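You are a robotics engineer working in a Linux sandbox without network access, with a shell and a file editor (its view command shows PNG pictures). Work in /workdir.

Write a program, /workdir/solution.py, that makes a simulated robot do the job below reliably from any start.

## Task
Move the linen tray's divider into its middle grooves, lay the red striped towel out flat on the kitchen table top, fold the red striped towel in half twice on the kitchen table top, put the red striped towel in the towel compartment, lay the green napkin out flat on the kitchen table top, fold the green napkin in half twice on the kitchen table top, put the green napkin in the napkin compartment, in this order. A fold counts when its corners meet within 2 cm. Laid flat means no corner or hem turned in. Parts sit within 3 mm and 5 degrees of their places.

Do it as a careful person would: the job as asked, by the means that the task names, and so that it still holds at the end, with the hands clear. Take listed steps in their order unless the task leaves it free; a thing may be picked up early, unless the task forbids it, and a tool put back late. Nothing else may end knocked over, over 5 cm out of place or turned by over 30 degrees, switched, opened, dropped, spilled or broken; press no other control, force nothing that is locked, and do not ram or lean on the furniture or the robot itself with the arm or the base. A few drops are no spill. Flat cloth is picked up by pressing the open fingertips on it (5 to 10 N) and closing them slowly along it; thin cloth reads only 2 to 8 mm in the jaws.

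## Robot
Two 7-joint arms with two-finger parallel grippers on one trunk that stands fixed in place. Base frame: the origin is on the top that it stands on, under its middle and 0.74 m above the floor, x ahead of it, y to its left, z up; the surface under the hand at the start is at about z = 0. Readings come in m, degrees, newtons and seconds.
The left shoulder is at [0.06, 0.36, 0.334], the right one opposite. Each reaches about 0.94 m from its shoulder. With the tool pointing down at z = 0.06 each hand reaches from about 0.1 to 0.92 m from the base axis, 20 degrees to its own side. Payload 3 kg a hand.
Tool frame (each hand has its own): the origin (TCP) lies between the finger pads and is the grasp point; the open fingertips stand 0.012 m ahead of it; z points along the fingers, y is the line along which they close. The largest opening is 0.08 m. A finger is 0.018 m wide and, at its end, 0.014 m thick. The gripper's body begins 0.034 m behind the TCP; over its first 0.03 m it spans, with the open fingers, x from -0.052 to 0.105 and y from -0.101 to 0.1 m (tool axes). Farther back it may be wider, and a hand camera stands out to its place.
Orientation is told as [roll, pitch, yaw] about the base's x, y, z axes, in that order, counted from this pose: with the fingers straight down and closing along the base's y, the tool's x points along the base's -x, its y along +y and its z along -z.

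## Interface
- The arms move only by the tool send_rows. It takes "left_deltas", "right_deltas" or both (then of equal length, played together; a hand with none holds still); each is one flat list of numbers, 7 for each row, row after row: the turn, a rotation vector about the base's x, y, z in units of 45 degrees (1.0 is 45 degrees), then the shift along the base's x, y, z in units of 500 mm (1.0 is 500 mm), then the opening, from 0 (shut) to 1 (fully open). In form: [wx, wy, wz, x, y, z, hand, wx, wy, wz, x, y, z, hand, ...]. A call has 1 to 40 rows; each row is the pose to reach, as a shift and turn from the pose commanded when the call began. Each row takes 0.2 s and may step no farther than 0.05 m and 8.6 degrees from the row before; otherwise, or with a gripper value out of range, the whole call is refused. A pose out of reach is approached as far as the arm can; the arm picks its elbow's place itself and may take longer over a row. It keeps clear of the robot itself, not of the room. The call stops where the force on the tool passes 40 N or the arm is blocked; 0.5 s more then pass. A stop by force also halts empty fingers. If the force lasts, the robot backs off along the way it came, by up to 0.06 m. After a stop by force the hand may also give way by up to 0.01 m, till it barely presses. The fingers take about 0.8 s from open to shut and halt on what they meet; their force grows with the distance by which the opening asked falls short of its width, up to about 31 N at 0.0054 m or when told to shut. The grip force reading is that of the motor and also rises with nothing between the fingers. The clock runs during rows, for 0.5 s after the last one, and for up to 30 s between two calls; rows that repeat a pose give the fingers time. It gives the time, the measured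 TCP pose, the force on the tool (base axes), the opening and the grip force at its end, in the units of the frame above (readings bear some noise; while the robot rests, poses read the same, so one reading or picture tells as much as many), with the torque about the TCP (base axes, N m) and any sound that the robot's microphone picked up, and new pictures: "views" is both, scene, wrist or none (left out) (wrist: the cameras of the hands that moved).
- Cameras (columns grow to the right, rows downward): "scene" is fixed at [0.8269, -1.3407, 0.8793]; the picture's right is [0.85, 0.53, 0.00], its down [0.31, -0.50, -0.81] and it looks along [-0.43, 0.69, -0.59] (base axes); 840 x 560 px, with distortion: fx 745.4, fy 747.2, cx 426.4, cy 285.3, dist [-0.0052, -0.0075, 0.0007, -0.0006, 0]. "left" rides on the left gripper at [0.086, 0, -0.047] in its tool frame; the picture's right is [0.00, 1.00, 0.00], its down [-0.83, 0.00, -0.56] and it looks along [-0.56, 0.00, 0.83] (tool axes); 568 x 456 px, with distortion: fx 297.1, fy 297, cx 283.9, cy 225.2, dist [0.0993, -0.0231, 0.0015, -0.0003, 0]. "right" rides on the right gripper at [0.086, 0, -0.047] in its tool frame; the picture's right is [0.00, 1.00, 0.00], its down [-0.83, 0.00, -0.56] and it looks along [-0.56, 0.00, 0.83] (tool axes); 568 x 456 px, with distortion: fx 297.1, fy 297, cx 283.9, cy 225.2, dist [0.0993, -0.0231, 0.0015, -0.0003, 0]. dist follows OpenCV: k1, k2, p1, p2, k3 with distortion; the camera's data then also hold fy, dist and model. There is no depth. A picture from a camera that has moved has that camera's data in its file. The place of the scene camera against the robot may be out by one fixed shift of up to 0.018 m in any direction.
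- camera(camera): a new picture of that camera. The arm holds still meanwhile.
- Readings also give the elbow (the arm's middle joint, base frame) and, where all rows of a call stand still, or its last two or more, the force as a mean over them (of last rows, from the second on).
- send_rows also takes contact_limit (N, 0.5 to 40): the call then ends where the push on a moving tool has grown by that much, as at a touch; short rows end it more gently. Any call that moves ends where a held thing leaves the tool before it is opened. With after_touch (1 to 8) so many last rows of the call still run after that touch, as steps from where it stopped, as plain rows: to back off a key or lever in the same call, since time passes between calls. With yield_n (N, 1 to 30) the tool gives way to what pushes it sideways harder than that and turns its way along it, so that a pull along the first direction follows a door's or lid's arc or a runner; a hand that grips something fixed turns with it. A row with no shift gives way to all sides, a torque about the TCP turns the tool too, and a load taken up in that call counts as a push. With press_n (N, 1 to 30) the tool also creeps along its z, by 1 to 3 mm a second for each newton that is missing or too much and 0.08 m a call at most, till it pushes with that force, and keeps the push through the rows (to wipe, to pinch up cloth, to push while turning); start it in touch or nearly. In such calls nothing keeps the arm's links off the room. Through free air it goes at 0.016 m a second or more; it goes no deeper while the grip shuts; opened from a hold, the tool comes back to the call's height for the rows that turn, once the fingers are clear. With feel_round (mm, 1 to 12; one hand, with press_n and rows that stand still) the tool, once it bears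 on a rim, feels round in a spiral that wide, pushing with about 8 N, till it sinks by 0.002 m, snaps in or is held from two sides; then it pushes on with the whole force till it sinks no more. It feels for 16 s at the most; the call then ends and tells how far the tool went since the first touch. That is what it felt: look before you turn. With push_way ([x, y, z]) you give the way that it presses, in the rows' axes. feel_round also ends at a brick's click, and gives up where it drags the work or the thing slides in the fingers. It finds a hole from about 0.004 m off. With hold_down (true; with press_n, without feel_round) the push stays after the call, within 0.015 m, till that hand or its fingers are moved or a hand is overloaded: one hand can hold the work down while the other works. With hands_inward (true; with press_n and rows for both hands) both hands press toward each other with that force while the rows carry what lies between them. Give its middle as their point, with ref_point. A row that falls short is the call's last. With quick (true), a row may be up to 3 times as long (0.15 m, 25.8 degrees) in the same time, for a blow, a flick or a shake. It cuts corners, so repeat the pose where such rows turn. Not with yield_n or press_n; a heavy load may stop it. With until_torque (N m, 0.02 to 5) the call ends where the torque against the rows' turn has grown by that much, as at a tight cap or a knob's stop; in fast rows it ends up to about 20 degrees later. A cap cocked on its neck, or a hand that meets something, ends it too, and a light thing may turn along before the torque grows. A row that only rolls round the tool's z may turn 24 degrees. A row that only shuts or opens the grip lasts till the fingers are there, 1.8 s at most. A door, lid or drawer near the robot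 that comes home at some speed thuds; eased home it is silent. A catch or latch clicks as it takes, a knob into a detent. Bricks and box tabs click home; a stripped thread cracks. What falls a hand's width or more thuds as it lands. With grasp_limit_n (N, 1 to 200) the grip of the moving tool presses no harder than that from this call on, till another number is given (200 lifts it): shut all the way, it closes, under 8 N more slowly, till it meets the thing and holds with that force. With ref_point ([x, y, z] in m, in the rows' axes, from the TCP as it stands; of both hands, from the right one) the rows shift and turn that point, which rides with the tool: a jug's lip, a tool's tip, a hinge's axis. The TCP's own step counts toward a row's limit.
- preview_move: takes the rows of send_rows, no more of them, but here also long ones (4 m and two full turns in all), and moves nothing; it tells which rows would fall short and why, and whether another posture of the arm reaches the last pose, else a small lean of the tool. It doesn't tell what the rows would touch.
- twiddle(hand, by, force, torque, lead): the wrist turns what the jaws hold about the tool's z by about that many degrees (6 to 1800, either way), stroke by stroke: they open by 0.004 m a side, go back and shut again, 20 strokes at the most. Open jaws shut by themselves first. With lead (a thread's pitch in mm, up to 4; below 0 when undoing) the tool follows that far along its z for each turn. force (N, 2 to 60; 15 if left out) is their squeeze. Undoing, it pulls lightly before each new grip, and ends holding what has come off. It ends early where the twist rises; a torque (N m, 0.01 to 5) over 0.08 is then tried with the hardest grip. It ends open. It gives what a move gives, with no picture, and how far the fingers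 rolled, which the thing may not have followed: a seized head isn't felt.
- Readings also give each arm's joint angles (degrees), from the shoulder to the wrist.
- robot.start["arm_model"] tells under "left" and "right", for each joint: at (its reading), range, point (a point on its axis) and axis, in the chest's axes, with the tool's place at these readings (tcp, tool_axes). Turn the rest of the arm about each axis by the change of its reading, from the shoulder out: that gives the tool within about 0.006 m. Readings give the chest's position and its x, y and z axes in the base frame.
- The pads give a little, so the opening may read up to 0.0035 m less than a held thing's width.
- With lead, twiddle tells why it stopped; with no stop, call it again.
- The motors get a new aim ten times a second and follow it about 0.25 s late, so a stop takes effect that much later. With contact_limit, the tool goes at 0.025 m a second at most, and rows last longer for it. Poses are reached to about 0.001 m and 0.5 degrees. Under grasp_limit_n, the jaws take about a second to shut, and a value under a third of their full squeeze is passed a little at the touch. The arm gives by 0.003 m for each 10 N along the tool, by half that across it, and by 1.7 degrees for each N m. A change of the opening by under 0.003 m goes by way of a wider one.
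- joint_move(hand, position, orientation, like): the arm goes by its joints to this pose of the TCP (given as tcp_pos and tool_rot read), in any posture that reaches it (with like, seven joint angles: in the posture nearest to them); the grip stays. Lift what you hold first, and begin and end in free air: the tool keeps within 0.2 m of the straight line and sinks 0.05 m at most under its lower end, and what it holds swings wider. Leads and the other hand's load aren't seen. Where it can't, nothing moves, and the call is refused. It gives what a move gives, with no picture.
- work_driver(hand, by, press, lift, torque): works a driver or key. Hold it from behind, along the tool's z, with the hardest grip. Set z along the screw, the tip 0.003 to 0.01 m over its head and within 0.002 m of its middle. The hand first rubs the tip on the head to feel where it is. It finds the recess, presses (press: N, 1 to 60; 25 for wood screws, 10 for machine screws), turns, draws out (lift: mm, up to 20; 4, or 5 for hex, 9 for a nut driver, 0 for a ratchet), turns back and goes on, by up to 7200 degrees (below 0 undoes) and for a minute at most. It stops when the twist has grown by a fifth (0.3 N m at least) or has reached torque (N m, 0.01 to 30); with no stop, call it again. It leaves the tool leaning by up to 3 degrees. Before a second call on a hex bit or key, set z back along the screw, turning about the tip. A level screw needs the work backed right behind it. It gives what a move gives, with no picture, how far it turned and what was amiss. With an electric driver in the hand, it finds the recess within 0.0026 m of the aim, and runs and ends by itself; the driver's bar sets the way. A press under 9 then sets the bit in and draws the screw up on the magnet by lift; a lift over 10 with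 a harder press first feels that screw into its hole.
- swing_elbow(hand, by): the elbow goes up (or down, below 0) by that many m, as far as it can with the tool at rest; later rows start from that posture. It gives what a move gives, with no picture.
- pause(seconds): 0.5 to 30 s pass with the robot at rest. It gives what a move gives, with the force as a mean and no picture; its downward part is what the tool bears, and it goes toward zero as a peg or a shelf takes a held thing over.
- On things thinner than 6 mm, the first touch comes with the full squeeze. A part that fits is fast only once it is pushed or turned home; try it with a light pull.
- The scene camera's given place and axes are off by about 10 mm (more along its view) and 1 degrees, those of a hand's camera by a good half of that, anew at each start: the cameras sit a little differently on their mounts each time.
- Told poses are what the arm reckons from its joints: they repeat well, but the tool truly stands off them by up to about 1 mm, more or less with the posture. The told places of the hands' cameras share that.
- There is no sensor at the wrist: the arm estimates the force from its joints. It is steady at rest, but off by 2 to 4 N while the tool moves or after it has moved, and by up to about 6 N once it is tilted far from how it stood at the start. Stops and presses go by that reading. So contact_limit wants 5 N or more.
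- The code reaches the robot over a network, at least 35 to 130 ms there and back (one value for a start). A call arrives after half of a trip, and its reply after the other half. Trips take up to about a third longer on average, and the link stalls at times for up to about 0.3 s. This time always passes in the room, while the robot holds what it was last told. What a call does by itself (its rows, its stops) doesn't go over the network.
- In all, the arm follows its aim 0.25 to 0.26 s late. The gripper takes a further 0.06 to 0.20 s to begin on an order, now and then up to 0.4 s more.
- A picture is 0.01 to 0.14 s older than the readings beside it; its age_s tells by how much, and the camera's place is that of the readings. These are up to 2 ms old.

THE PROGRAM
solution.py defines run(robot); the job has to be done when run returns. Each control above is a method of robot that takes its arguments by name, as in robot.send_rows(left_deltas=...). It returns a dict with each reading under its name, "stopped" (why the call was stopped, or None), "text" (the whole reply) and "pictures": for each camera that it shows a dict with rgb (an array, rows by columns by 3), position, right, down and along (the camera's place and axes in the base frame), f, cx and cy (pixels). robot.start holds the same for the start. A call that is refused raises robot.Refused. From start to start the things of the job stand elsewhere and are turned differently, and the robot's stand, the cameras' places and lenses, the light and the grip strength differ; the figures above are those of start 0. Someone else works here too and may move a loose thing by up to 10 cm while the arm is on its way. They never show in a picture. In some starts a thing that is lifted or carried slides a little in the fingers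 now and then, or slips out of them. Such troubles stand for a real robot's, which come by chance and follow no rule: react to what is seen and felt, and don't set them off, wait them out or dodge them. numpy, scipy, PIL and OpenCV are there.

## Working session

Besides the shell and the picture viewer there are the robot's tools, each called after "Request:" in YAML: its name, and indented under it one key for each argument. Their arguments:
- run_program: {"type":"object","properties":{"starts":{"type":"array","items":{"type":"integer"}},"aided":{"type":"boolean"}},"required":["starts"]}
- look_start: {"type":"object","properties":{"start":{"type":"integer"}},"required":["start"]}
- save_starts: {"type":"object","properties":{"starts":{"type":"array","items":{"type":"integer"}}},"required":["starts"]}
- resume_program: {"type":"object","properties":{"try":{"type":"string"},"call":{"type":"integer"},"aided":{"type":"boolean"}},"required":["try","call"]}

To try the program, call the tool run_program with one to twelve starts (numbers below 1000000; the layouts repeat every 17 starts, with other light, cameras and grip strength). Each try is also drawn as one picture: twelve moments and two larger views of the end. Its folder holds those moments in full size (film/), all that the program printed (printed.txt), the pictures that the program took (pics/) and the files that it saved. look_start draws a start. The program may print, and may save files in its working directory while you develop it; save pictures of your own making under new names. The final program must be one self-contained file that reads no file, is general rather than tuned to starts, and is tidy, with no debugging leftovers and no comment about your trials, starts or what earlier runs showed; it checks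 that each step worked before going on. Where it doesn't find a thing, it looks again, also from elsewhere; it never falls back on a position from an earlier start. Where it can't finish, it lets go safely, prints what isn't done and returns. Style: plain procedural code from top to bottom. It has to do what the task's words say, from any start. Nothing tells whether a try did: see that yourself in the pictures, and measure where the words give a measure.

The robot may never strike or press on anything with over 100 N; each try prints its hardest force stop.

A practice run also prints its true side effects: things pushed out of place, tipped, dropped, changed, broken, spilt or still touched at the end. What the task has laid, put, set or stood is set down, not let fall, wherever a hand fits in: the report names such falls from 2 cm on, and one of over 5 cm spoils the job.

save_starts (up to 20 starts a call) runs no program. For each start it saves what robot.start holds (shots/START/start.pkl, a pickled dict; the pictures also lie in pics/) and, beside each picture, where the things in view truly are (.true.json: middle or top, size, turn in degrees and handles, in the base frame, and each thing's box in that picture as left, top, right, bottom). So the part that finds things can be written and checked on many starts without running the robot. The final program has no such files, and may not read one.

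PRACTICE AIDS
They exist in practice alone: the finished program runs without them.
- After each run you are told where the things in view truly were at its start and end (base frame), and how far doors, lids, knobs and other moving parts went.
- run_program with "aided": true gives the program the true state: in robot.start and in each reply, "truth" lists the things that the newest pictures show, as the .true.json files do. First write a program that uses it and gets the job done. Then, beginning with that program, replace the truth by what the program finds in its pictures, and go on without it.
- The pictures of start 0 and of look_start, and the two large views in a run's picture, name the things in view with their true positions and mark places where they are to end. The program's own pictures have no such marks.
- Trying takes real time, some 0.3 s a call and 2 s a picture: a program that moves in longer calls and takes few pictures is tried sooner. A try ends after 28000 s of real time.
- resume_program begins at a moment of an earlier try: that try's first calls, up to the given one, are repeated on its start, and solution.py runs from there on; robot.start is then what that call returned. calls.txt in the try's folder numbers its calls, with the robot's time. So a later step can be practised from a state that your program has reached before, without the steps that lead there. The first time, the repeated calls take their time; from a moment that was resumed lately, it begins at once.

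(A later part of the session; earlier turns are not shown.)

```bash
cd /workdir; cat src/f_fold.py; cat src/z_dev.py
```

```text
# ---------------------------------------------------------------- folding and putting away

BOTH_LAYERS = {'towel': 0.0035, 'napkin': 0.0028}  # the least that the jaws read on four thicknesses of cloth
JAMMED = 0.009  # from this reading on, cloth stands crosswise in the jaws


def folds_shown(shape, cloth):
    """0 for a cloth that lies flat and square to the table, 1 or 2 for one neatly folded so often, else None."""
    fit, (length, depth) = rectangle_of(shape), SIZE[cloth]
    log('RECT', fit['quad'], fit['missing'], fit['stray'], fit['length'], fit['depth'], shape['area'], truth(cloth))
    if shape['cut'] or fit['missing'].max() > 0.012 or fit['stray'] > 0.012:
        return None
    for folds, size in enumerate([(length, depth), (length / 2, depth), (length / 2, depth / 2)]):
        misfit = np.array(size) - [fit['length'], fit['depth']]
        if misfit.min() > -0.012 and misfit.max() < 0.009 + 0.003 * folds and over_table(fit['quad'], -0.012 if folds else -0.004).all():
            return folds
    return None


def spots_abreast(right, left, opening):
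    """The pinches at two places, closing across the line between them; None if they are out of reach."""
    ways = abreast((right + left) / 2, wrap(heading(left - right)), gap(right, left), PINCH_Z)
    ways = {hand: (*w[:3], opening) for hand, w in ways.items()}
    return ways if all(can_press(hand, *w[:3], -6) and over_table(w[0], 0.003) for hand, w in ways.items()) else None


def crease_spots(shape, folds):
    """The pinches at both ends of the next crease: the first one runs along x, the second along y."""
    quad = np.roll(rectangle_of(shape)['quad'], 1 - folds, 0)
    right, left = (quad[0] + quad[1]) / 2, (quad[2] + quad[3]) / 2
    along, insets = unit(left - right), (0.018, 0.008) if folds else (0.015, 0.015)
    shift = -0.002 * across(along)
    return spots_abreast(right + shift + insets[0] * along, left + shift - insets[1] * along, PINCH)


def smooth_corners(shape):
    """Stroke the corners outward and press them flat: a pinch leaves them curled, and a fold would tuck them under."""
    quad = rectangle_of(shape)['quad']
    for corners in (quad[[1, 2]], quad[[0, 3]]):
        strokes = {}
        for hand, corner in zip(('right', 'left'), corners):
            inward, yaw = at(np.sign(shape['middle'] - corner), 0), -90 * SIDE[hand]
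            p = at(corner, PINCH_Z) + 0.008 * inward
            leans = [least_lean(hand, p, yaw) + leaning(bearing(hand, p), -degrees) for degrees in range(0, 25, 3)]
            lean = next((lean for lean in leans if can_press(hand, p, yaw, lean, 4)), leans[0])
            strokes[hand] = [way(p + back * inward + height * UP, yaw, 0.004, lean) for back, height in ((0.035, 0.05), (0.035, 0.009), (0, 0.005))]
        move(**{hand: stroke[:1] for hand, stroke in strokes.items()})
        move(step=0.015, **{hand: stroke[1:] for hand, stroke in strokes.items()})
        play({hand: [here(hand)] * 7 for hand in HANDS}, press_n=6, push_way=[0, 0, -1])
        log('  pressed', st('left'), st('right'), truth(D['cloth'])[0])
        lift_off(HANDS, 0.045)


def take_both_layers(cloth, spots):
    """Take a folded cloth by its middle line. At the open edge a pinch would only get the upper layer.

    So the left hand pinches both layers up at the folded edge; the right one closes loosely on that ridge and runs it out.
    """
    p, yaw, _, opening = spots['left']
    press_shut({'left': way(p, yaw, opening, leaning(yaw, 16))}, 10)
    end, yaw = spots['right'][:2]
    z, lean, along = tcp('left')[2] + 0.002, leaning(yaw, 18), unit(tcp('left')[:2] - end[:2])
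    regrip(['left'])
    if not holding('left'):
        raise Trouble('a pinch missed')
    start = tcp('left')[:2] - 0.105 * along
    go('right', way(at(start, z + 0.025), lean=lean), way(at(start, z + 0.004), lean=lean), step=0.025)
    go('right', way(at(start, z), lean=lean))
    picture('right', 'ridge')
    go('right', way(at(start - 0.0075 * along, z), opening=0.008, lean=lean), way(at(start - 0.009 * along, z), lean=lean), step=0.001)
    log('ZIP', jaws('right'), truth(D['cloth'])[0])
    for _ in range(4):  # the loosely held ridge may be taken for a thing that leaves the jaws, which ends the rows
        if not play(plan({'right': [way(at(end, z), lean=lean)]}, 0.008, 0)):
            break
    grip(['right'], 0)
    squeeze_fully('right')
    picture('right', 'two'); log('TWO', jaws('right'), jaws('left'), truth(D['cloth'])[0])
    if not BOTH_LAYERS[cloth] < jaws('right') < JAMMED:
        raise Trouble('the fingers did not get both layers')


def check_hold(cloth):
    if not all(holding(hand) for hand in HANDS):
        raise Trouble(f'the {cloth} is not in both hands')


def leave_crease():
    """Open both hands a little and take them away, the left one first."""
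    play({hand: [here(hand, 0.02)] * 2 for hand in HANDS})
    move(step=0.015, **{hand: [way(tcp(hand) + 0.035 * UP, lean=S['aim'][hand][1])] for hand in HANDS})
    part_hands()


def part_hands():
    go('left', way(tcp('left') + [0.01, 0.08, 0.1], lean=S['aim']['left'][1]))


def fold(cloth, shape, folds):
    """Lift the cloth by both ends of its middle line, so that its halves fall together, and draw it down on the table again.

    The first fold is drawn leftward, grazing the table at first; the second in over the table's front edge.
    """
    spots = crease_spots(shape, folds)
    if folds:
        approach(cloth, shape, spots)
        take_both_layers(cloth, spots)
    else:
        smooth_corners(shape)
        approach(cloth, shape, spots)
        log('SMOOTH', truth(cloth)[0])
        press_shut(spots)
        regrip(HANDS)
    check_hold(cloth)
    middle, direction, span = held_line()
    half, front, rim = SIZE[cloth][folds] / 2, S['table']['front'], S['tray']['middle'][1] + TRAY_WIDTH / 2
    if folds:
        y, out = rim + 0.138 + span / 2, front + 0.038
        lifted = [((max(middle[0], front - 0.15), y - 0.01), half + 0.03), ((out, y - 0.015), half + 0.03)]
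        laid = [((out, y - 0.015), half - 0.055), ((front - 0.05, y), 0.07), ((front - 0.09, y), 0.045), ((front - 0.14, y), 0.03)]
    else:
        x, end = front - 0.161, rim + 0.114 + half
        lifted = [((x, middle[1] - 0.05), half - 0.02), ((x, middle[1] - 0.1), half + 0.03), ((x, rim + 0.033), half + 0.025)]
        laid = [((x, rim + 0.046), half + 0.004), ((x, rim + 0.112), half - 0.012), ((x, rim + 0.152), half - 0.035), ((x, end - 0.035), 0.04), ((x, end), 0.02)]
    S['last seen'][cloth] = [bench()]
    together(abreast(middle, direction, span, 0.05), *[abreast(p, 90 * folds, span, z) for p, z in lifted], step=0.025, ease=3)
    rest(0.5)
    picture('right', 'hung'); picture('left', 'hung'); log('FOLD hung', st('left'), st('right'), truth(cloth)[0])
    check_hold(cloth)
    together(*[abreast(p, 90 * folds, span, z) for p, z in laid], step=0.02)
    picture('left', 'laid'); log('FOLD laid', st('left'), st('right'), truth(cloth)[0])
    leave_crease()


def carry_spots(shape):
    """The pinches at both ends of the second crease, with the near fingers beside the cloth."""
    quad = rectangle_of(shape)['quad']
    along = unit(quad[3] - quad[0])
    right, left = quad[[0, 3]] - 0.012 * across(along)
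    return spots_abreast(right + 0.021 * along, left - 0.013 * along, 0.04)


def put_away(cloth, shape):
    """Take the folded cloth by its crease and draw it into its compartment over that one's far side."""
    find_tray()
    station(left=view_of('left', bench(), 0.3))
    spots, tray, far = carry_spots(shape), S['tray'], S['half'][cloth] > 0
    approach(cloth, shape, spots)
    inward = -across(unit(spots['left'][0] - spots['right'][0]))
    press_shut(spots, 8, 5, at(0.018 * inward, 0))
    regrip(HANDS)
    picture('left', 'plow'); log('PLOW', jaws('left'), jaws('right'), truth(cloth)[0])
    if not holding('left') or jaws('right') < BOTH_LAYERS[cloth]:
        raise Trouble('a pinch missed')
    middle, direction, span = held_line()
    length = SIZE[cloth][1] / 2
    side, top, end = (TRAY_LENGTH / 2, TRAY_RIM, (-0.165, 0.054)) if far else (0.0, DIVIDER_TOP, (-0.156, 0.046))
    sideways = 0.0 if far else TRAY_WIDTH / 2 - TRAY_WALL - 0.026 - span / 2
    path = [(0.02, length + 0.11), (0.02, length + top - 0.035), (-0.06, length + top - 0.055), (end[0] + 0.04, top + 0.015), end,
            (end[0] + 0.006, end[1] + 0.03)]
    path = [abreast(in_tray(tray, side + along, sideways, 0.0)[:2], heading(tray['along']) + 90, span, z) for along, z in path]
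    S['last seen'][cloth] = [tray['middle']]
    together(abreast(middle + 0.01 * inward, direction, span, 0.05), abreast(middle + 0.06 * inward, 90, span, length + 0.11), path[0], step=0.028, ease=3)
    rest(0.5)
    picture('left', 'carry'); log('CARRY', st('left'), st('right'), truth(cloth)[0])
    check_hold(cloth)
    together(*path[1:-1], step=0.018)
    picture('left', 'put'); log('PUT', st('left'), st('right'), truth(cloth)[0])
    play({hand: [here(hand, 0.018)] * 2 for hand in HANDS})
    together(path[-1], path[2], step=0.025)
    part_hands()


def stowed(cloth):
    """Whether the cloth lies neatly folded in its compartment."""
    pic = find_tray()
    middle = in_tray(S['tray'], S['half'][cloth] * 0.103, 0.0, 0.0)
    shape = see_cloth(pic, cloth, box_round(middle, 0.15), TRAY_FLOOR + 0.005)
    log('STOWED', truth(cloth))
    return shape is not None and (folds_shown(shape, cloth) == 2 or D['lenient'])


def spread(cloth, shape):
    """The next step toward laying the cloth flat."""
    slides = slide_spots(shape, cloth) if not S['slid'] else None
    S['slid'] = bool(slides)
    if slides:
        return slide_back(cloth, shape, slides)
    hem = open_hem(shape, cloth) if S['passes'] < 6 and shape['area'] > (0.55 if S['passes'] else 0.36) * np.prod(SIZE[cloth]) else None
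    S['passes'] = S['passes'] + 1 if hem else 0
    if hem:
        lay_by_hem(cloth, shape, *hem)
    else:
        unfurl(cloth, shape)


def do_cloth(cloth):
    """Look at the cloth and do its next step, until it lies in its compartment. A spoilt step is done afresh."""
    S.update({'tried': [], 'laid outward': 0, 'passes': 0, 'slid': False})
    folded = snags = 0
    while S['now']['clock'] < S['give up'] and snags < 12:
        try:
            shape = find(cloth)
            folds = folds_shown(shape, cloth) if snags < 3 else None
            log('STATE', folds, folded, S['passes'], truth(cloth)[1])
            folds = dev_lenient(shape, cloth, folds, folded, S['passes']) if snags < 3 else None
            if folds == folded == 2 and carry_spots(shape):
                print(f'Putting the {cloth} away.')
                put_away(cloth, shape)
                if stowed(cloth):
                    return
            elif folds in (0, 1) and folds <= folded and crease_spots(shape, folds):
                print(f'Folding the {cloth}: fold {folds + 1}.')
                folded, S['passes'] = folds + 1, 0
                fold(cloth, shape, folds)
            else:
                print(f'Laying the {cloth} out.')
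                folded = 0
                spread(cloth, shape)
            snags = 0
        except MISHAPS as trouble:
            print('That did not work:', trouble)
            log('TROUBLE', trouble, st('left'), st('right'), '' if isinstance(trouble, Trouble) else traceback.format_exc())
            snags += 1
            recover(cloth)
    raise Trouble(f'too many tries with the {cloth}')


def recover(cloth):
    """Leave both hands empty, with the cloth set down."""
    for _ in range(3):
        try:
            return set_down(cloth)
        except Trouble as trouble:
            print('Setting down again:', trouble)
            log('TROUBLE in set_down', trouble, st('left'), st('right'))
    grip(HANDS, PINCH)


# ---------------------------------------------------------------- the job

PATIENCE = 4500  # seconds


def what_is_amiss():
    """A last look at the tray."""
    divider = see_divider(find_tray(), S['tray'])
    amiss = ['the divider'] if divider is None or abs(divider) > 0.008 else []
    return amiss + [f'the {cloth}' for cloth in SIZE if not stowed(cloth)]


def run(robot):
    S.update({'robot': robot, 'now': {k: v for k, v in robot.start.items() if k != 'pictures'}, 'aim': {}, 'wood': {},
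              'last seen': {cloth: [] for cloth in SIZE}, 'give up': robot.start['clock'] + PATIENCE})
    for hand in HANDS:
        read_aim(hand, 0, WIDE)
    undone = ['the divider', 'the towel', 'the napkin']
    dev_start(robot)
    try:
        survey()
        set_divider()
        undone.remove('the divider')
        for cloth in dev_order(('towel', 'napkin')):
            do_cloth(cloth)
            undone.remove(f'the {cloth}')
        undone = what_is_amiss()
    except MISHAPS as trouble:
        print('Stopped:', trouble)
        log('STOPPED', traceback.format_exc())
    try:
        station()
    except MISHAPS as trouble:
        print('The hands could not be parked:', trouble)
    print('Not done: ' + ', '.join(undone) + '.' if undone else 'The divider is set and both cloths are folded and put away.')
    log('END', undone)


import time, pickle, traceback
D = {'t0': time.time(), 'n': 0, 'calls': 0, 'truth': None, 'lane': 0}
def log(*a):
    def plain(x):
        if isinstance(x, (np.ndarray, float, np.floating)): return np.round(x, 4).tolist()
        if isinstance(x, (list, tuple)): return [plain(y) for y in x]
        if isinstance(x, dict): return {k: plain(y) for k, y in x.items()}
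        return x
    t = ' '.join(str(plain(x)) for x in a)
    if D.get('quiet'): return
    with open('log.txt', 'a') as f: f.write(f"[{time.time()-D['t0']:.0f}s {S['now']['clock']:.1f} c{D['calls']}] {t}\n")
def st(h):
    L = S['now']
    return f"{h[0].upper()} {np.round(L[h+'_tcp_pos'],3).tolist()} {[int(x) for x in L[h+'_tool_rot']]} F{[int(x) for x in L[h+'_contact_force']]} w{L[h+'_gripper_width']} g{L[h+'_grasp_force']:.0f} q{[int(x) for x in L[h+'_joint angles']]}"
def dev_call(reply):
    D['calls'] += 1
    if S['now']['clock'] > D['until'] + 25: raise SystemError('dev clock cap')
    if reply.get('truth'): D['truth'] = reply['truth']
def dev_save(pic, tag):
    D['n'] += 1
    png = cv2.imencode('.png', pic['rgb'][:, :, ::-1])[1]
    keep = {k: v for k, v in S.items() if k not in ('robot', 'now')}
    pickle.dump({'pic': {**pic, 'rgb': None}, 'png': png, 'truth': D['truth'], 'S': keep, 'calls': D['calls'],
                 'now': {k: v for k, v in S['now'].items() if k not in ('arm_model', 'truth')}}, open(f"s{D['n']:03d}_{pic['hand']}_{tag}.pkl", 'wb'))
def truth(cloth):
    for t in D['truth'] or []:
        if cloth in t['name'] and 'own_corners' in t: return np.array(t['own_corners']), t['lies_open']
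    return np.zeros((4, 3)), None
LAYOUTS = [0.3734, 0.3442, 0.3581, 0.4321, 0.4224, 0.4454, 0.4293, 0.3984, 0.3761, 0.4456, 0.3932, 0.3126, 0.3457, 0.4309, 0.3882, 0.3931, 0.3596]
LAYOUTZ = [0.3248, 0.306, 0.3199, 0.3388, 0.314, 0.3119, 0.3562, 0.2675, 0.283, 0.3378, 0.2905, 0.3486, 0.3541, 0.3414, 0.2712, 0.261, 0.2641]
D.update(cloth='towel', lenient=True, until=600, swap=True)
def layout(robot):
    p = robot.start['right_tcp_pos']
    return int(np.argmin(np.hypot(np.array(LAYOUTS) - p[0], np.array(LAYOUTZ) - p[2])))
def dev_lenient(shape, cloth, folds, folded, laid):
    if folds is not None or not D['lenient']: return folds
    fit, (L, W) = rectangle_of(shape), SIZE[cloth]
    size = [(L, W), (L / 2, W), (L / 2, W / 2)][folded]
    near = np.abs(np.array(size) - [fit['length'], fit['depth']]).max() < (0.03 if folded else 0.014) and fit['missing'].max() < 0.025 and over_table(fit['quad'], -0.012).all()
    if near and (folded or laid >= 4):
        log('LENIENT', folded)
        return folded
def dev_start(robot):
    D['lane'] = layout(robot); S['give up'] = D['until']
    log('lane', D['lane'])
def dev_order(order):
    for cloth in order[::-1] if D['swap'] and D['lane'] % 2 else order:
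        D['cloth'] = cloth; log('CLOTH', cloth)
        yield cloth
def dev_rect(x0, x1, y0, y1):
    q = np.array([(x0, y0), (x1, y0), (x1, y1), (x0, y1)])
    return {'outline': evenly(np.concatenate([a + np.linspace(0, 1, 200)[:, None] * (b - a) for a, b in zip(q, np.roll(q, -1, 0))]))}
```

```bash
cd /workdir; cat src/d_hands.py
```

```text
# ---------------------------------------------------------------- looking about

PARKED = {'left': way((0.46, 0.64, 0.30), -60, WIDE), 'right': way((0.48, -0.48, 0.30), 0, WIDE)}
BESIDE_BENCH = way((0.45, -0.15, 0.28), 90, WIDE)  # where the right hand waits between steps


def away_from_shoulder(hand, least):
    return SHOULDER[hand] + max(least, radius(hand, tcp(hand))) * toward(bearing(hand, tcp(hand)))


def rise(hands, z):
    if any(tcp(hand)[2] < z - 0.01 for hand in hands):
        move(**{hand: [way(at(away_from_shoulder(hand, 0.36), max(z, tcp(hand)[2])))] for hand in hands})


def station(**places):
    """Send the named hands to their waypoints and park the other, keeping over whatever is on the table."""
    ways = {hand: [places.get(hand, PARKED[hand])] for hand in HANDS}
    ways = {hand: w for hand, w in ways.items() if gap(w[0][0], tcp(hand)) > 0.003 or abs(w[0][1] - S['aim'][hand][0]) > 1}
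    if ways:
        rise(ways, 0.16)
        move(**ways)
    for hand in ways:
        raise_elbow(hand, 35)


def view_of(hand, spot, height=0.40):
    r, direction = radius(hand, spot), bearing(hand, spot)
    out = np.clip(r + 0.06, 0.38, 0.58)
    return viewpoint(at(SHOULDER[hand] + out * toward(direction), height), direction, max(0, heading([height, r + 0.06 - out])))


def box_round(p, half):
    return p[0] - half, p[0] + half, p[1] - half, p[1] + half


def bench():
    """The middle of the free table top that both hands reach."""
    return np.array([S['table']['front'] - 0.17, S['table']['left'] - 0.22])


def look_at(cloth, spot, tag):
    if gap(spot, bench()) < 0.13:
        hand, spot = 'left', bench()
        station(left=viewpoint(at(bench() + [0.085, -0.015], 0.46), 0, 0), right=BESIDE_BENCH)
    else:
        hand = 'left' if spot[1] > -0.25 else 'right'
        station(**{hand: view_of(hand, spot, 0.44 if hand == 'left' else 0.38)})
    return see_cloth(picture(hand, tag), cloth, box_round(spot, 0.33))


def find(cloth, tag='find'):
    """The cloth's outline as seen from above, wherever it lies on the table."""
    places = [(0.36, -0.68), bench(), (0.1, -0.7), (0.36, -0.35), S['tray']['middle'], (0.22, 0.1)]
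    for spot in S['last seen'][cloth] + places:
        for _ in range(3):
            shape = look_at(cloth, spot, tag)
            if shape is None or shape['area'] < 0.004:
                break
            if not shape['cut'] or gap(shape['middle'], spot) < 0.03:
                S['last seen'][cloth] = [shape['middle']]
                return shape
            spot = shape['middle']
    raise Trouble(f'the {cloth} is nowhere to be seen')


def calibrate(shift):
    """Calibrate the hand cameras on the table's grain and measure the table, with the usual viewpoints shifted."""
    views = {'left': [((0.42, 0.33, 0.40), -45, 0), ((0.42, 0.20, 0.26), 45, 20), ((0.45, 0.42, 0.22), -135, 30)],
             'right': [((0.40, -0.50, 0.42), -30, 0), ((0.42, -0.52, 0.28), 60, 25), ((0.45, -0.35, 0.25), -90, 30)]}
    boxes = {'left': (0.15, 0.62, 0.03, 0.55), 'right': (0.12, 0.62, -0.85, -0.22)}
    pics, S['mount'] = {hand: [] for hand in HANDS}, {hand: np.zeros(6) for hand in HANDS}
    for k in range(3):
        station(**{hand: viewpoint(views[hand][k][0] + shift * [1, SIDE[hand], 1], *views[hand][k][1:]) for hand in HANDS})
        for hand in HANDS:
            pics[hand].append(picture(hand, 'cal'))
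    for hand in HANDS:
        learn_wood(pics[hand][0], boxes[hand])
        S['mount'][hand] = mount_error(pics[hand], boxes[hand])
    over_bench = remount(pics['left'][0], S['mount']['left'])
    station(left=tray_view((0.35, -0.1)), right=view_of('right', (0.33, -0.68 - shift[1])))
    S['table'] = {'front': table_edge(over_bench, (0.45, 0.8, 0.15, 0.4), 0),
                  'left': table_edge(over_bench, (0.25, 0.5, 0.4, 0.75), 1),
                  'right': table_edge(picture('right', 'edge'), (0.1, 0.55, -1.05, -0.7), 1)}
    log('table', S['table'], S['wood'])


def survey():
    """Get to know the cameras and the table, looking again from elsewhere if an edge does not show."""
    for shift in ((0, 0, 0), (0.04, 0.05, 0.03), (0.07, -0.04, 0.02)):
        try:
            return calibrate(np.array(shift))
        except MISHAPS as trouble:
            print('Looking again:', trouble)
    raise Trouble('the table could not be measured')


# ---------------------------------------------------------------- the divider

DIVIDER_GRIP = 0.06  # the height at which the fingers take the standing divider
GROOVE_SEARCH = [(0, 0, 0), (0, 0, -0.5), (0, 0, 0.5), (-1.2, 0, 0), (1.2, 0, 0), (0, -1.5, 0), (0, 1.5, 0), (0, 0, -1), (0, 0, 1),
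                 (-2.2, 0, 0), (2.2, 0, 0), (0, -3, 0), (0, 3, 0), (0, -5, 0), (0, 5, 0), (0, 0, 0)]  # mm along, mm across, degrees


def tray_view(spot):
    return viewpoint((spot[0], spot[1] + 0.03, 0.40), -90, 3)


def find_tray():
    """Measure the tray's place; returns the picture that shows it."""
    spots = [S['tray']['middle']] if 'tray' in S else []
    for spot in spots + [(0.35, -0.1), (0.35, 0.08), (0.3, -0.17)]:
        station(left=tray_view(spot))
        pic = picture('left', 'tray')
        tray = see_tray(pic)
        if tray:
            S['tray'] = tray
            return pic
    raise Trouble('the tray is nowhere to be seen')


def lower_divider(xy, lowest, step, limit):
    """Lower the held divider; returns whether it got down without meeting anything."""
    why = play(plan({'left': [way(at(xy, lowest), lean=(0, 0))]}, step, 0), contact_limit=limit)
    log('lowered', lowest, st('left'))
    if not holding('left'):
        raise Trouble('the divider slipped out')
    return not why or tcp('left')[2] < lowest + 0.002


def level_divider(seated):
    """Press the divider, tilted in the fingers, level on the table; returns the hand's height with the divider home."""
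    spot, high = bench() - [0.05, 0.08], seated + TRAY_RIM + 0.035
    go('left', *[way(at(p, z), lean=(0, 0)) for p, z in ((tcp('left'), high), (spot, high), (spot, seated + 0.025))], step=0.03)
    lower_divider(spot, seated - 0.025, 0.004, 16)
    seated = tcp('left')[2] + TRAY_FLOOR
    go('left', way(at(spot, seated + TRAY_RIM + 0.015), lean=(0, 0)), step=0.03)
    return seated


def seat_divider(tray, aim, yaw):
    """Lift the gripped divider over the rim and lower it into the grooves at aim, trying round about if it catches."""
    seated = tcp('left')[2]
    for along, sideways, turn in GROOVE_SEARCH:
        xy = aim + MM * (along * tray['along'] + sideways * across(tray['along']))
        on_rim = seated + TRAY_RIM - TRAY_FLOOR
        go('left', way(at(tcp('left'), max(tcp('left')[2], on_rim + 0.012)), lean=(0, 0)), step=0.02)
        go('left', way(at(xy, on_rim + 0.012), yaw + turn, lean=(0, 0)), way(at(xy, on_rim + 0.006), lean=(0, 0)), step=0.02)
        if lower_divider(xy, on_rim - 0.008, 0.002, 6) and lower_divider(xy, seated - 0.001, 0.03, 14):
            log('SEAT', along, sideways, turn, 'yes')
            return
        log('SEAT', along, sideways, turn, 'no')
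        seated = level_divider(seated)
    raise Trouble('the divider would not go into its grooves')


def move_divider(tray, rough):
    yaw = heading(tray['along']) - 90
    go('left', way(in_tray(tray, rough, 0.0, 0.15), yaw, 0.04, (0, 0)))
    exact = see_divider_edge(picture('left', 'div'), tray, rough)
    if exact is None or abs(exact - rough) > 0.006:
        raise Trouble('the divider is not where it was seen')
    go('left', way(in_tray(tray, exact, 0.0, DIVIDER_GRIP), lean=(0, 0)), step=0.03, ease=2)
    grip(['left'], 0)
    log('div grip', st('left'), S['now']['left_tool_rot'], yaw)
    if jaws('left') < 0.003:
        raise Trouble('the fingers missed the divider')
    seat_divider(tray, tcp('left')[:2] - exact * tray['along'], yaw)


def set_divider():
    """Move the divider into the middle grooves and see that it stands there."""
    for attempt in range(6):
        pic = find_tray()
        rough = see_divider(pic, S['tray'])
        if rough is None:
            continue
        if attempt and abs(rough) < 0.008:
            S['half'] = read_labels(pic, S['tray'])
            return
        tray = see_grooves(pic, S['tray']) or S['tray']
        try:
            move_divider(tray, see_divider(pic, tray) or rough)
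        except Trouble as trouble:
            log('TROUBLE', trouble)
            if holding('left'):
                lower_divider(tcp('left'), DIVIDER_GRIP - 0.01, 0.03, 6)
                raise
        finally:
            grip(['left'], 0.04)
    raise Trouble('the divider is not in its middle grooves')


# ---------------------------------------------------------------- taking hold of cloth

PINCH_Z = 0.014
PINCH = 0.05  # the opening from which a single layer is pinched up


def can_press(hand, p, yaw, lean, least_bend=0):
    """Whether the hand has the reach and the room to press at a place, with its wrist bent enough to feel the push."""
    inward = np.degrees(np.asarray(lean) @ unit(leaning(bearing(hand, p), -1)))
    bend = inward + 110 * (radius(hand, p) + 0.21 * np.sin(np.radians(inward)) - 0.355)
    return (abs(yaw - bearing(hand, p) + 45 * SIDE[hand]) < 160 and bend > least_bend and reaches(hand, p, lean)
            and headroom(p, yaw, lean) > 0.004)


def level_lean(hand, p, yaw, tilt):
    """The lean nearest to a tilt that keeps both fingertips level and lets the hand press at a place; None if there is none."""
    leans = (leaning(yaw, degrees) for degrees in sorted(range(-39, 22, 3), key=lambda degrees: abs(degrees - tilt)))
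    return next((lean for lean in leans if can_press(hand, p, yaw, lean)), None)


def pinch_at(hand, edge, inward, yaw=None, tilt=0):
    """The waypoint for pinching a cloth at a point of its edge, closing across it; None if out of reach."""
    p = at(edge + inward * (PINCH / 2 - 0.003), PINCH_Z)
    if not over_table(at(edge, 0), 0.002) or over_tray(p, 0.045):
        return None
    easiest = easy_yaw(hand, p, heading(inward) + 90, 180)
    for yaw in [easiest, easy_yaw(hand, p, easiest + 180)] if yaw is None else [easy_yaw(hand, p, yaw)]:
        lean = level_lean(hand, p, yaw, tilt)
        if lean is not None:
            return way(p, yaw, PINCH, lean)
    return None


def leaned(hand, p, yaw, opening, lean):
    """A waypoint that has a given lean if the reach allows it."""
    return way(p, yaw, opening, lean if reaches(hand, p, lean) else None)


def above(spot, height):
    return way(spot[0] + height * UP, spot[1], spot[3], spot[2])


def still_there(hand, cloth, shape, p):
    """Whether the cloth under the hand still lies as it was seen."""
    pic = picture(hand, 'hover')
    points = grid(box_round(p, 0.07), 0.002)[::2, ::2]
    rgb, seen = redraw(pic, points)
    before, now = lookup(shape, shape['mask'], points[..., :2]), dyed(pic, cloth, *colours(rgb))
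    gone, come = morph(before, cv2.MORPH_ERODE, 5) & seen, ~morph(before, cv2.MORPH_DILATE, 10) & seen
    log('still there', now[gone].mean() if gone.any() else None, now[come].mean() if come.any() else None)
    return (not gone.any() or now[gone].mean() > 0.4) and (not come.any() or now[come].mean() < 0.3)


def approach(cloth, shape, spots):
    """Bring the open hands just over their spots, making sure on the way that the cloth has not been moved."""
    rise(spots, 0.1)
    move(**{hand: [leaned(hand, at(p, max(0.12, tcp(hand)[2] - 0.15)), yaw, opening, lean), above(spots[hand], 0.086)]
            for hand, (p, yaw, lean, opening) in spots.items()})
    if not all(still_there(hand, cloth, shape, spot[0]) for hand, spot in spots.items()):
        raise Trouble(f'the {cloth} has been moved')
    move(step=0.03, **{hand: [above(spot, 0.022)] for hand, spot in spots.items()})


def squeeze_fully(hand):
    """Shut the jaws afresh if they do not hold with their full force."""
    for _ in range(2):
        if holding(hand) and squeeze(hand) < 15:
            play({hand: [here(hand, jaws(hand) + 0.003), here(hand, 0), here(hand, 0)]})
            log('RESHUT', st(hand))


def touch_down(spots):
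    """Lower the fingertips until they barely touch the cloth."""
    ways = {}
    for hand, spot in spots.items():
        upward = np.abs(tool_axes(*spot[1:3])[2])
        ways[hand] = [above(spot, 0.009 * upward[0] + (spot[3] / 2 + 0.007) * upward[1] + 0.0005)]
    play(plan(ways, 0.006, 2))


def press_shut(spots, force=8, rows=6, slide=0.0):
    """Press the open fingertips on the cloth and close them along it, shifting by slide meanwhile."""
    touch_down(spots)
    for _ in range(3):
        closing = {}
        for hand, spot in spots.items():
            p, yaw, lean, _ = here(hand)
            left = min(jaws(hand) / spot[3], 1)
            shares = left * np.array([0, 0, *np.linspace(0, 1, rows + 1), 1])
            closing[hand] = [(p + share * slide, yaw, lean, (left - share) * spot[3]) for share in shares]
        if not play(closing, press_n=force):
            break
    grip(spots, 0)
    for hand in spots:
        squeeze_fully(hand)
        log('PINCH', 'ok' if holding(hand) else 'MISS', st(hand))


def regrip(hands):
    """Take the pinched ridge afresh just above the table: cloth may cling under a fingertip that has pressed on it."""
    rows = {}
    for hand in hands:
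        p, yaw, lean, _ = here(hand)
        rows[hand] = [(p + 0.006 * UP, yaw, lean, opening) for opening in (0, 0, jaws(hand) + 0.005, 0, 0)]
    play(rows)
    for hand in hands:
        squeeze_fully(hand)
        log('REGRIP', st(hand))


def pinch(cloth, shape, **spots):
    """Pinch the cloth up at a spot for each named hand. The hands stay down."""
    approach(cloth, shape, spots)
    press_shut(spots)
    return all(holding(hand) for hand in spots)


def lift_off(hands, height):
    """Raise the hands, keeping their lean where the reach allows it."""
    move(step=0.02, **{hand: [leaned(hand, tcp(hand) + height * UP, None, None, S['aim'][hand][1])] for hand in hands})


def let_go(hands, opening=PINCH):
    play({hand: [here(hand, opening)] * 2 for hand in hands})
    lift_off(hands, 0.05)


def pull_taut(least, most):
    """Draw the left hand away from the right until the cloth between them is taut; returns a span just short of that."""
    direction = unit(tcp('left') - tcp('right'))
    go('left', way(tcp('right') + least * direction, lean=S['aim']['left'][1]), step=0.02)
    before = np.array(S['now']['right_contact_force'])
    log('taut from', least, st('left'), st('right'))
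    for limit in (6, 7, 8):
        why = play(plan({'left': [way(tcp('right') + most * direction, lean=S['aim']['left'][1])]}, 0.02, 0), contact_limit=limit)
        pull = (np.array(S['now']['right_contact_force']) - before) @ direction
        log('TAUT', gap(tcp('left'), tcp('right')), pull, st('left'), st('right'))
        if not why or pull > 1.5:
            break
    if not (holding('left') and holding('right')):
        raise Trouble('the cloth slipped out')
    return gap(tcp('left'), tcp('right')) - 0.006
```

```bash
cd /workdir; cat src/e_spread.py
```

```text
# ---------------------------------------------------------------- laying a cloth out

SIZE = {'towel': (0.43, 0.315), 'napkin': (0.322, 0.322)}
INSET = 0.02  # how far from an edge's end a hand takes it
TILT = 8  # by how much hands that work abreast lean toward each other


def hem_beside(shape, index, side, distance):
    """The outline's point at a distance from one of its points, the way into the cloth there, and how crooked it is."""
    line = shape['outline']
    steps = side * np.arange(int(distance / MM) - 25, int(distance / MM) + 16)
    middle, direction, scatter = line_through(line[(index + steps) % len(line)])
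    stray = abs((line[index] - middle) @ across(direction))
    return line[(index + steps[25]) % len(line)], side * across(direction), scatter / 0.002 + stray / 0.012


def striped_along(shape, points, along):
    """At what share of the places the towel's stripes, which follow its long hems, run in a direction."""
    turn = wrap(lookup(shape, shape['stripes'], points) - heading(along), 180)
    return np.mean(lookup(shape, shape['mask'], points) & (np.abs(turn) < 20))


def crosswise(shape, points, along):
    """At what share of the places the cloth shows that no long hem of its top layer runs in a direction."""
    return 0 if shape['stripes'] is None else 1 - striped_along(shape, points, along)


def corner_grips(shape, corners):
    """Ways to take a cloth at a corner, each as its flaw, the point of the edge, the way into the cloth and the hand's yaw.

    A hem is better than the very tip, which may stay curled after the pinch.
    """
    grips = []
    for corner in corners:
        edges = corner['back'], corner['ahead']
        grips.append((corner['flaw'] + 3, corner['at'], unit(sum(edges)), None))
        narrow = max(0, PINCH / np.tan(np.radians(corner['angle'])))
        for along, side in (edges, edges[::-1]) if 55 < corner['angle'] < 150 else ():
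            edge, inward = corner['at'] + (0.017 + narrow) * along, unit(side - (side @ along) * along)
            flaw = corner['flaw'] + narrow / 0.03 + 0.7 * crosswise(shape, edge + 0.025 * (inward + along), along)
            grips.append((flaw, edge, inward, heading(along)))
    return grips


def grips_beside(shape, corners):
    """Ways to take a cloth a little beside a corner."""
    beside = [(corner['flaw'], side, *hem_beside(shape, corner['index'], side, 0.055)) for corner in corners for side in (-1, 1)]
    return [(flaw + crooked - 1.5, edge, inward, heading(inward) - 90 * side) for flaw, side, edge, inward, crooked in beside]


def outer_grips(shape, centre):
    """Ways to take a cloth anywhere on its outline, the farther from a centre the better."""
    grips = []
    for index in range(0, len(shape['outline']), 15):
        edge, inward, crooked = hem_beside(shape, index, 1, 0.025)
        if not lookup(shape, shape['unseen'], edge):
            grips.append((gap(edge, centre), edge, inward))
    farthest = max([distance for distance, _, _ in grips], default=0)
    return [(7 + 50 * (farthest - distance), edge, inward, None) for distance, edge, inward in grips]


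def best_grip(hands, grips):
    """The hand and the pinch for the best of the grips that is in reach and has not been tried in vain."""
    for flaw, edge, inward, yaw in sorted(grips, key=lambda g: g[0]):
        for hand in hands:
            spot = pinch_at(hand, edge, inward, yaw) or pinch_at(hand, edge, inward)
            if spot and all(gap(spot[0], old) > 0.015 for old in S['tried']):
                log('edge spot', flaw, 'tip' if yaw is None else 'hem', hand, spot[0], spot[1], yaw)
                return hand, spot
    return None, None


def pick_up(hand, cloth, shape, spot):
    """Pinch the cloth and raise it a little; returns whether it holds."""
    S['tried'].append(spot[0])
    if pinch(cloth, shape, **{hand: spot}):
        go(hand, way(tcp(hand) + 0.04 * UP), step=0.015)
        squeeze_fully(hand)
    if not holding(hand):
        let_go([hand])
    return holding(hand)


def lookout(hand):
    """From where a hand watches the cloth hang from the other one."""
    return viewpoint(at(bench() + [0.02, -0.05 + 0.4 * SIDE[hand]], 0.42), -90 * SIDE[hand], 62)


def hang_up(hand, cloth):
    """Lift the cloth by one hand and bring it over the bench; returns how far down it hangs."""
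    other, height = OTHER[hand], np.hypot(*SIZE[cloth]) + 0.08
    go(other, lookout(other))
    out = away_from_shoulder(hand, 0.42)
    path = [way(at(out, 0.25)), way(at(out, height))]
    if out[1] < -0.25 and hand == 'right':
        path = [way(at(out, 0.25)), way((0.40, -0.6, height - 0.03), 0), way((0.46, -0.25, height), 30)]
    S['last seen'][cloth] = [bench()]
    go(hand, *path, way(at(bench() + [0.02, -0.05], height), -60 * SIDE[hand]), ease=5)
    squeeze_fully(hand)
    rest(1.0)
    lowest = hanging_end(picture(other, 'rough'), cloth, tcp(hand))
    log('HANG', lowest and height - lowest, st(hand), truth(cloth)[0])
    if not holding(hand):
        raise Trouble(f'the {cloth} slipped out')
    return 0.2 if lowest is None else height - lowest


def take_far_end(hand, cloth, length, keep):
    """Lower the hanging cloth onto the bench, drawing it toward the hand's own side; the other hand pinches its far end."""
    side, other = SIDE[hand], OTHER[hand]
    x, y = bench() + [0.02, -0.035 - (0.055 if keep else 0.095) * side]
    path = [(-0.03, length + 0.03), (0.07, length - 0.04)]
    path += [(0.34, max(length - 0.26, 0.13))] if keep else [(0.22, max(length - 0.17, 0.03)), (0.235, 0.025)]
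    go(hand, *[way((x, y + side * ahead, z)) for ahead, z in path], step=0.03, ease=3)
    near_end = tcp(hand)[:2]
    if not keep:
        let_go([hand])
        go(hand, way(at(near_end, 0.15)), lookout(hand))
    S['tried'] = []
    for attempt in range(3):
        go(other, viewpoint((x - 0.02, y - side * 0.14, 0.32), 75 * side, 25))
        shape = see_cloth(picture(other, 'trail'), cloth, (x - 0.2, x + 0.2, *sorted([y - side * 0.2, y + side * 0.22])))
        if shape is None or keep != holding(hand):
            break
        tip = np.min(side * shape['outline'][:, 1])
        corners = [{**c, 'flaw': c['flaw'] + 40 * max(0, side * c['at'][1] - tip)} for c in shape['corners'] if side * c['at'][1] < tip + 0.05]
        grips = corner_grips(shape, corners) + outer_grips(shape, near_end)
        if keep and other == 'right' and cloth == 'napkin':
            grips += grips_beside(shape, corners)
        _, spot = best_grip([other], [g for g in grips if not keep or gap(g[1], near_end) > 0.22])
        if spot and pick_up(other, cloth, shape, spot):
            return
    raise Trouble(f'the far end of the {cloth} could not be taken')


def take_both_ends(hand, cloth):
    """Pass the cloth from hand to hand, each taking its lowest tip, until they hold it by opposite corners."""
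    for turn in range(6):
        length = hang_up(hand, cloth)
        share = length / np.hypot(*SIZE[cloth])
        keep = share > (0.88 if cloth == 'towel' and not turn else 0.78) - 0.02 * turn
        take_far_end(hand, cloth, length, keep)
        if keep:
            return
        hand = OTHER[hand]
    raise Trouble(f'the {cloth} does not hang freely')


def pair(right, direction, span, z):
    """Waypoints for both hands, the left one a span from the right, with their cameras on the outside."""
    return {'right': way(at(right, z), direction), 'left': way(at(right + span * toward(direction), z), direction - 180)}


def abreast(middle, direction, span, z):
    """Waypoints for both hands on either side of a middle. They lean toward each other, which keeps their wrists apart.

    Close to the right shoulder, both swing toward it.
    """
    tilt = np.interp(span, [0.13, 0.19], [14, TILT])
    right, left = [at(middle + side * span / 2 * toward(direction), z) for side in (-1, 1)]
    swings = [(swing, leaning(direction, tilt - swing) + leaning(180, 0.45 * swing)) for swing in range(0, 27, 2)]
    swing, right_lean = next((s for s in swings if reaches('right', right, s[1])), (0, least_lean('right', right, direction)))
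    lean, = between([leaning(direction - 180, tilt)], [leaning(bearing('left', left), tilt + 7)], min(swing / 10, 1))
    leans = (lean + leaning(180, degrees) for degrees in range(0, 25, 2))
    left_lean = next((lean for lean in leans if reaches('left', left, lean)), least_lean('left', left, direction - 180))
    return {'right': way(right, direction, None, right_lean), 'left': way(left, direction - 180, None, left_lean)}


def held_line():
    """The middle, the direction and the length of the line from the right hand to the left."""
    right, left = tcp('right')[:2], tcp('left')[:2]
    return (right + left) / 2, wrap(heading(left - right)), gap(right, left)


def together(*pairs, **options):
    move(**{hand: [p[hand] for p in pairs] for hand in HANDS}, **options)


def lay_diagonal(cloth):
    """Stretch the cloth between the hands and draw it in over the table's front edge; the right hand lets go."""
    front, diagonal = S['table']['front'], np.hypot(*SIZE[cloth])
    span = max(min(gap(tcp('left'), tcp('right')), 0.7 * diagonal) - 0.02, 0.24)
    together(pair(np.array([front - 0.13, 0.1]), 90, span, 0.30), ease=3)
    span = pull_taut(span, diagonal + 0.02) - 0.005
    direction = 73 if cloth == 'towel' else 62
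    end = np.array([front - 0.348, S['table']['left'] - 0.38])
    together(*[pair(np.array([front + 0.05, end[1] - 0.05]), 90, span, z) for z in (0.30, 0.09)], ease=3)
    laid = pair(end, direction, span, 0.05)
    together(laid, step=0.028)
    move(right=[way(at(end, 0.02))], left=[way(laid['left'][0] - 0.02 * UP, lean=leaning(direction - 180, 12))])
    let_go(['right'])
    return end


def take_next_corner(cloth, dropped):
    """The right hand takes the corner that lies a long hem away from the one in the left hand, if that hem lies on top."""
    length = SIZE[cloth][0]
    for attempt in range(3):
        go('right', way(at(tcp('right'), 0.15)), viewpoint(at(bench() - [0.13, 0.14], 0.42), 0, 22))
        shape = see_cloth(picture('right', 'diag'), cloth, box_round(bench(), 0.3))
        spot = next_corner(shape, length, dropped) if shape and holding('left') else None
        if spot is None:
            break
        if pinch(cloth, shape, right=spot):
            return True
        let_go(['right'])
    return False


def next_corner(shape, length, dropped):
    diagonal = unit(tcp('left')[:2] - dropped)
    held, choices = tcp('left')[:2] + 0.02 * diagonal, []
    for corner in shape['corners']:
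        to_held, misfit = unit(held - corner['at']), abs(gap(held, corner['at']) / length - 0.98)
        along, side = sorted([corner['back'], corner['ahead']], key=lambda edge: -edge @ to_held)
        inward = unit(side - (side @ along) * along)
        spot = pinch_at('right', corner['at'] + INSET * along, inward, heading(inward) + 90 * np.sign(across(inward) @ along))
        covered = crosswise(shape, corner['at'] + 0.04 * inward + np.linspace(0.08, 0.26, 10)[:, None] * to_held, to_held)
        log('  corner', corner['at'], corner['flaw'], misfit, along @ to_held, covered, bool(spot))
        if spot and covered < 0.35 and abs((corner['at'] - held) @ across(diagonal)) > 0.1 and gap(spot[0][:2], tcp('left')[:2]) > 0.2:
            choices.append((corner['flaw'] + 15 * misfit + 5 * (1 - along @ to_held), spot))
    flaw, spot = min(choices, key=lambda choice: choice[0], default=(np.inf, None))
    log('NEXT', flaw, truth(D['cloth']))
    return spot if flaw < 6 else None


def straight_edges(shape, least):
    """The straight stretches of the outline that are at least so long, counterclockwise, each as its two ends."""
    line = shape['outline']
    ends = cv2.approxPolyDP((line / MM).astype(np.float32), 11, True)[:, 0] * MM
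    ends = np.sort([np.argmin(np.linalg.norm(line - p, axis=1)) for p in ends])
    edges = []
    for k, first in enumerate(ends):
        for skip in (1, 2):
            points = np.roll(line, -first, 0)[:(ends[(k + skip) % len(ends)] - first) % len(line) + 1]
            if gap(points[0], points[-1]) > least and line_through(points)[2] < 0.007:
                edges.append(points)
    return edges


def hems_on_top(shape, length):
    """Lines between two corners of the outline where a long hem of the towel lies across other layers, each with its flaw."""
    hems = []
    for a, b in permutations([corner['at'] for corner in shape['corners']], 2) if shape['stripes'] is not None else ():
        points, along = np.linspace(a, b, 400), unit(b - a)
        inside, outside = [striped_along(shape, points[120:-40] + side * 0.03 * across(along), along) for side in (1, -1)]
        if 0.8 < gap(a, b) / length < 1.15 and inside > 0.7 and outside < 0.3:
            hems.append((1.5 + 5 * striped_along(shape, points - 0.015 * across(along), along), points))
    return hems


def hem_end(shape, hand, run, along):
    """The pinch nearest to the beginning of a hem, and its flaw."""
    flaw = min([corner['flaw'] for corner in shape['corners'] if gap(corner['at'], run[0]) < 0.015] + [2.0])
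    for farther in np.arange(0, 0.075, 0.01):
        edge = run[np.argmax(np.linalg.norm(run - run[0], axis=1) > INSET * (1 if flaw < 1.5 else 1.5) + farther)]
        spot = pinch_at(hand, edge, across(along), heading(along) - 180 * (hand == 'left'), 0 if heading(along) > 45 else TILT)
        if spot:
            return spot, flaw + 30 * farther
    return None, np.inf


def open_hem(shape, cloth):
    """The best long hem on the cloth's far or right side: its flaw, whether it is the far one, and the pinches near its ends."""
    length, hems = SIZE[cloth][0], []
    for flaw, points in [(0, edge) for edge in straight_edges(shape, 0.7 * length)] + hems_on_top(shape, length):
        _, along, scatter = line_through(points)
        share = gap(points[0], points[-1]) / length
        if not -30 < heading(along) < 155 or share > 1.15:
            continue
        (right, right_flaw), (left, left_flaw) = hem_end(shape, 'right', points, along), hem_end(shape, 'left', points[::-1], along)
        covered = crosswise(shape, points[40:-40] + 0.035 * across(along), along)
        flaw += right_flaw + left_flaw + scatter / 0.004 + 10 * abs(share - 1) + 7 * covered
        log('  hem', points[[0, -1]], share, flaw, right_flaw, left_flaw, covered)
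        if flaw < 8 and gap(left[0], right[0]) > 0.16 + 0.07 * abs(along[0]):
            hems.append((flaw, heading(along) > 45, {'right': right, 'left': left}))
    hem = min(hems, key=lambda hem: hem[0] + 1.5 * (hem[1] and S['laid outward'] > 0), default=None)
    log('HEM', *(hem[:2] if hem else (np.inf, None)))
    return hem


def middle_line(cloth):
    """The y of the middle of a cloth that is laid out on the bench."""
    return S['table']['left'] - max(SIZE[cloth][0] / 2 + 0.025, 0.22)


def hold_up(cloth):
    """Lift the cloth by both ends of a hem and pull that taut; returns the span between the hands."""
    length, depth = SIZE[cloth]
    middle, direction, span = held_line()
    span, goal = min(span, length - 2 * INSET) - 0.015, np.array([S['table']['front'] - 0.16, middle_line(cloth)])
    S['last seen'][cloth] = [bench()]
    move(step=0.02, **{hand: [leaned(hand, at(tcp(hand) + 0.008 * unit(tcp(OTHER[hand]) - tcp(hand)), 0.07), None, None, S['aim'][hand][1])]
                       for hand in HANDS})
    for hand in HANDS:
        squeeze_fully(hand)
    together(*[abreast(*between((middle, direction, span, 0.07), (goal, 90, span, depth + 0.05), share)) for share in (1 / 3, 2 / 3, 1)], ease=3)
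    return pull_taut(span, length + 0.01)


def hem_at(cloth, span, x, z):
    return pair(np.array([x, middle_line(cloth) - span / 2]), 90, span, z)


def draw_in(cloth, span):
    """Lay the cloth that both hands hold by a hem by drawing it in over the table's front edge."""
    front, depth = S['table']['front'], SIZE[cloth][1]
    near = front + 0.02 - depth
    together(*[hem_at(cloth, span, front + 0.05, z) for z in (depth + 0.03, 0.08)], ease=3)
    log('hung', truth(cloth))
    together(*[hem_at(cloth, span, x, z) for x, z in ((front - 0.06, 0.06), (near + 0.03, 0.045), (near, 0.025))], step=0.025)
    let_go(HANDS)
    S['laid outward'] = 0


def lay_outward(cloth, span):
    """Lay the cloth that both hands hold by a hem away from the robot, letting go past the table's edge, where the pinch falls open."""
    end, depth = S['table']['front'] + 0.008, SIZE[cloth][1]
    together(hem_at(cloth, span, end - depth - 0.005, depth + 0.015), ease=4)
    rest(0.5)
    picture('right', 'out'); log('OUT', st('left'), truth(cloth))
    together(*[hem_at(cloth, span, x, z) for x, z in ((end - depth + 0.06, depth - 0.03), (end - 0.02, 0.04), (end, 0.02))], step=0.022)
    let_go(HANDS)
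    S['laid outward'] += 1


def lay_by_hem(cloth, shape, flaw, far, spots):
    """Lay the cloth again by an open hem. A hem with a fault is drawn in, so that it hangs free the next time."""
    if not pinch(cloth, shape, **spots):
        raise Trouble('a pinch missed')
    span = hold_up(cloth)
    faulty = span < SIZE[cloth][0] - 0.075 or flaw > 3.5 or (far and S['laid outward'] >= (1 if flaw > 2.5 else 2))
    (draw_in if faulty else lay_outward)(cloth, span)


def slide_spots(shape, cloth):
    """For an open cloth that hangs over the table's front edge: where each hand presses on it and how far it slides."""
    fit, (length, depth), front = rectangle_of(shape), SIZE[cloth], S['table']['front']
    right, _, _, left = quad = fit['quad']
    if over_table(quad, 0.001).all() or abs(gap(right, left) - length) > 0.035 or fit['missing'][[0, 3]].max() > 0.025 or fit['stray'] > 0.03:
        return None
    along, inset, slides = unit(left - right), np.array([0.028, gap(right, left) / 2 - 0.06]), {}
    middle = (left + right) / 2
    goal = np.array([front - 0.012 - depth, np.clip(middle_line(cloth), middle[1] - 0.02, middle[1] + 0.02)])
    for hand, yaw, opening, lean in (('right', 90, 0.02, np.zeros(2)), ('left', 0, 0.05, leaning(180, 20))):
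        p = middle - inset[0] * across(along) + SIDE[hand] * inset[1] * along
        q = goal + inset * [1, SIDE[hand]]
        lean = lean if hand == 'left' else least_lean(hand, at(min(p, q, key=lambda r: r[1]), PINCH_Z), yaw)
        slides[hand] = way(at(p, PINCH_Z), yaw, opening, lean), at(q - p, 0)
    return slides if all(shift[0] < 0.005 for _, shift in slides.values()) and abs(along[0]) < 0.3 else None


def slide_back(cloth, shape, slides):
    """Press the fingertips on the cloth behind its near hem and slide it fully onto the table."""
    spots = {hand: spot for hand, (spot, _) in slides.items()}
    approach(cloth, shape, spots)
    touch_down(spots)
    goals = {hand: tcp(hand) + shift for hand, (_, shift) in slides.items()}
    for _ in range(4):
        rows = int(max(gap(tcp(hand)[:2], goals[hand][:2]) for hand in HANDS) / 0.01) + 2
        shares = np.r_[0, 0, np.linspace(0, 1, rows), 1]
        sliding = {hand: [(tcp(hand) + share * at(goals[hand] - tcp(hand), 0), *here(hand)[1:]) for share in shares] for hand in HANDS}
        if not play(sliding, press_n=6, push_way=[0, 0, -1]):
            break
    log('SLID', [s for _, s in slides.values()], st('left'), st('right'))
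    lift_off(HANDS, 0.04)


def fetch(cloth, shape):
    """Bring a cloth that offers no edge to the right hand onto the bench, by a pinch anywhere on it."""
    depth = cv2.distanceTransform(shape['mask'].astype(np.uint8), cv2.DIST_L2, 5)[::12, ::12] * MM
    points = grid(shape['box'], PINCH_Z)[::12, ::12]
    for p in points[depth > 0.01][np.argsort(-depth[depth > 0.01])]:
        tray = S['tray']
        along, sideways = (p[:2] - tray['middle']) @ tray['along'], (p[:2] - tray['middle']) @ across(tray['along'])
        if over_tray(p, 0.045):
            p = p + (TRAY_FLOOR + 0.01) * UP
            if not (0.062 < abs(along) < 0.18 and abs(sideways) < 0.08):
                continue
        for hand in HANDS:
            for yaw in heading(tray['along']) + np.array([0, 180, 90, -90]):
                yaw = easy_yaw(hand, p, yaw)
                if over_table(p, 0.03) and can_press(hand, p, yaw, (0, 0)) and all(gap(p, old) > 0.02 for old in S['tried']):
                    S['tried'].append(p)
                    log('FETCH', hand, p, yaw)
                    station(**{hand: way(at(p, 0.25), yaw, PINCH)})
                    if pinch(cloth, shape, **{hand: way(p, yaw, PINCH, (0, 0))}):
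                        go(hand, way(tcp(hand) + 0.04 * UP), step=0.015)
                    set_down(cloth)
                    return
    S['tried'] = []


def unfurl(cloth, shape):
    """Take a heap up, find two neighbouring corners of it and lay it out by them."""
    hand, spot = best_grip(['right', 'left'] if shape['middle'][1] > -0.1 else ['right'],
                           corner_grips(shape, shape['corners']) + outer_grips(shape, shape['middle']))
    if spot is None:
        return fetch(cloth, shape)
    if shape['middle'][1] > -0.25:
        station(**{OTHER[hand]: lookout(OTHER[hand]), hand: way(at(bench() + [0, 0.1 if hand == 'left' else -0.35], 0.26), spot[1], spot[3])})
    if pick_up(hand, cloth, shape, spot):
        take_both_ends(hand, cloth)
        S['tried'] = []
        if take_next_corner(cloth, lay_diagonal(cloth)):
            draw_in(cloth, hold_up(cloth))
        else:
            let_go(['left'])


def set_down(cloth):
    """Bring whatever the hands still hold down on the bench and open them."""
    holders = sorted((hand for hand in HANDS if holding(hand)), key=lambda hand: tcp(hand)[2])
    low = all(tcp(hand)[2] < 0.04 and over_table(tcp(hand), -0.03) and not over_tray(tcp(hand)) for hand in holders)
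    carrier = None if low else holders[-1]
    idle = [hand for hand in HANDS if hand != carrier and S['aim'][hand][2] < 0.02]
    if idle:
        let_go(idle, 0.03)
    if not carrier and gap(tcp('left'), tcp('right')) < 0.25:
        part_hands()
    if carrier:
        rise([OTHER[carrier]], 0.2)
        go(OTHER[carrier], PARKED[OTHER[carrier]])
        S['last seen'][cloth] = [bench()]
        go(carrier, way(at(tcp(carrier), 0.25)), way(at(tcp(carrier), 0.55)), way(at(bench() + [0.02, 0.04], 0.55), -60 * SIDE[carrier]),
           way(at(bench() + [0.02, 0.04], 0.4)), way(at(bench() + [0, -0.12], 0.025)), ease=3)
        let_go([carrier])
```

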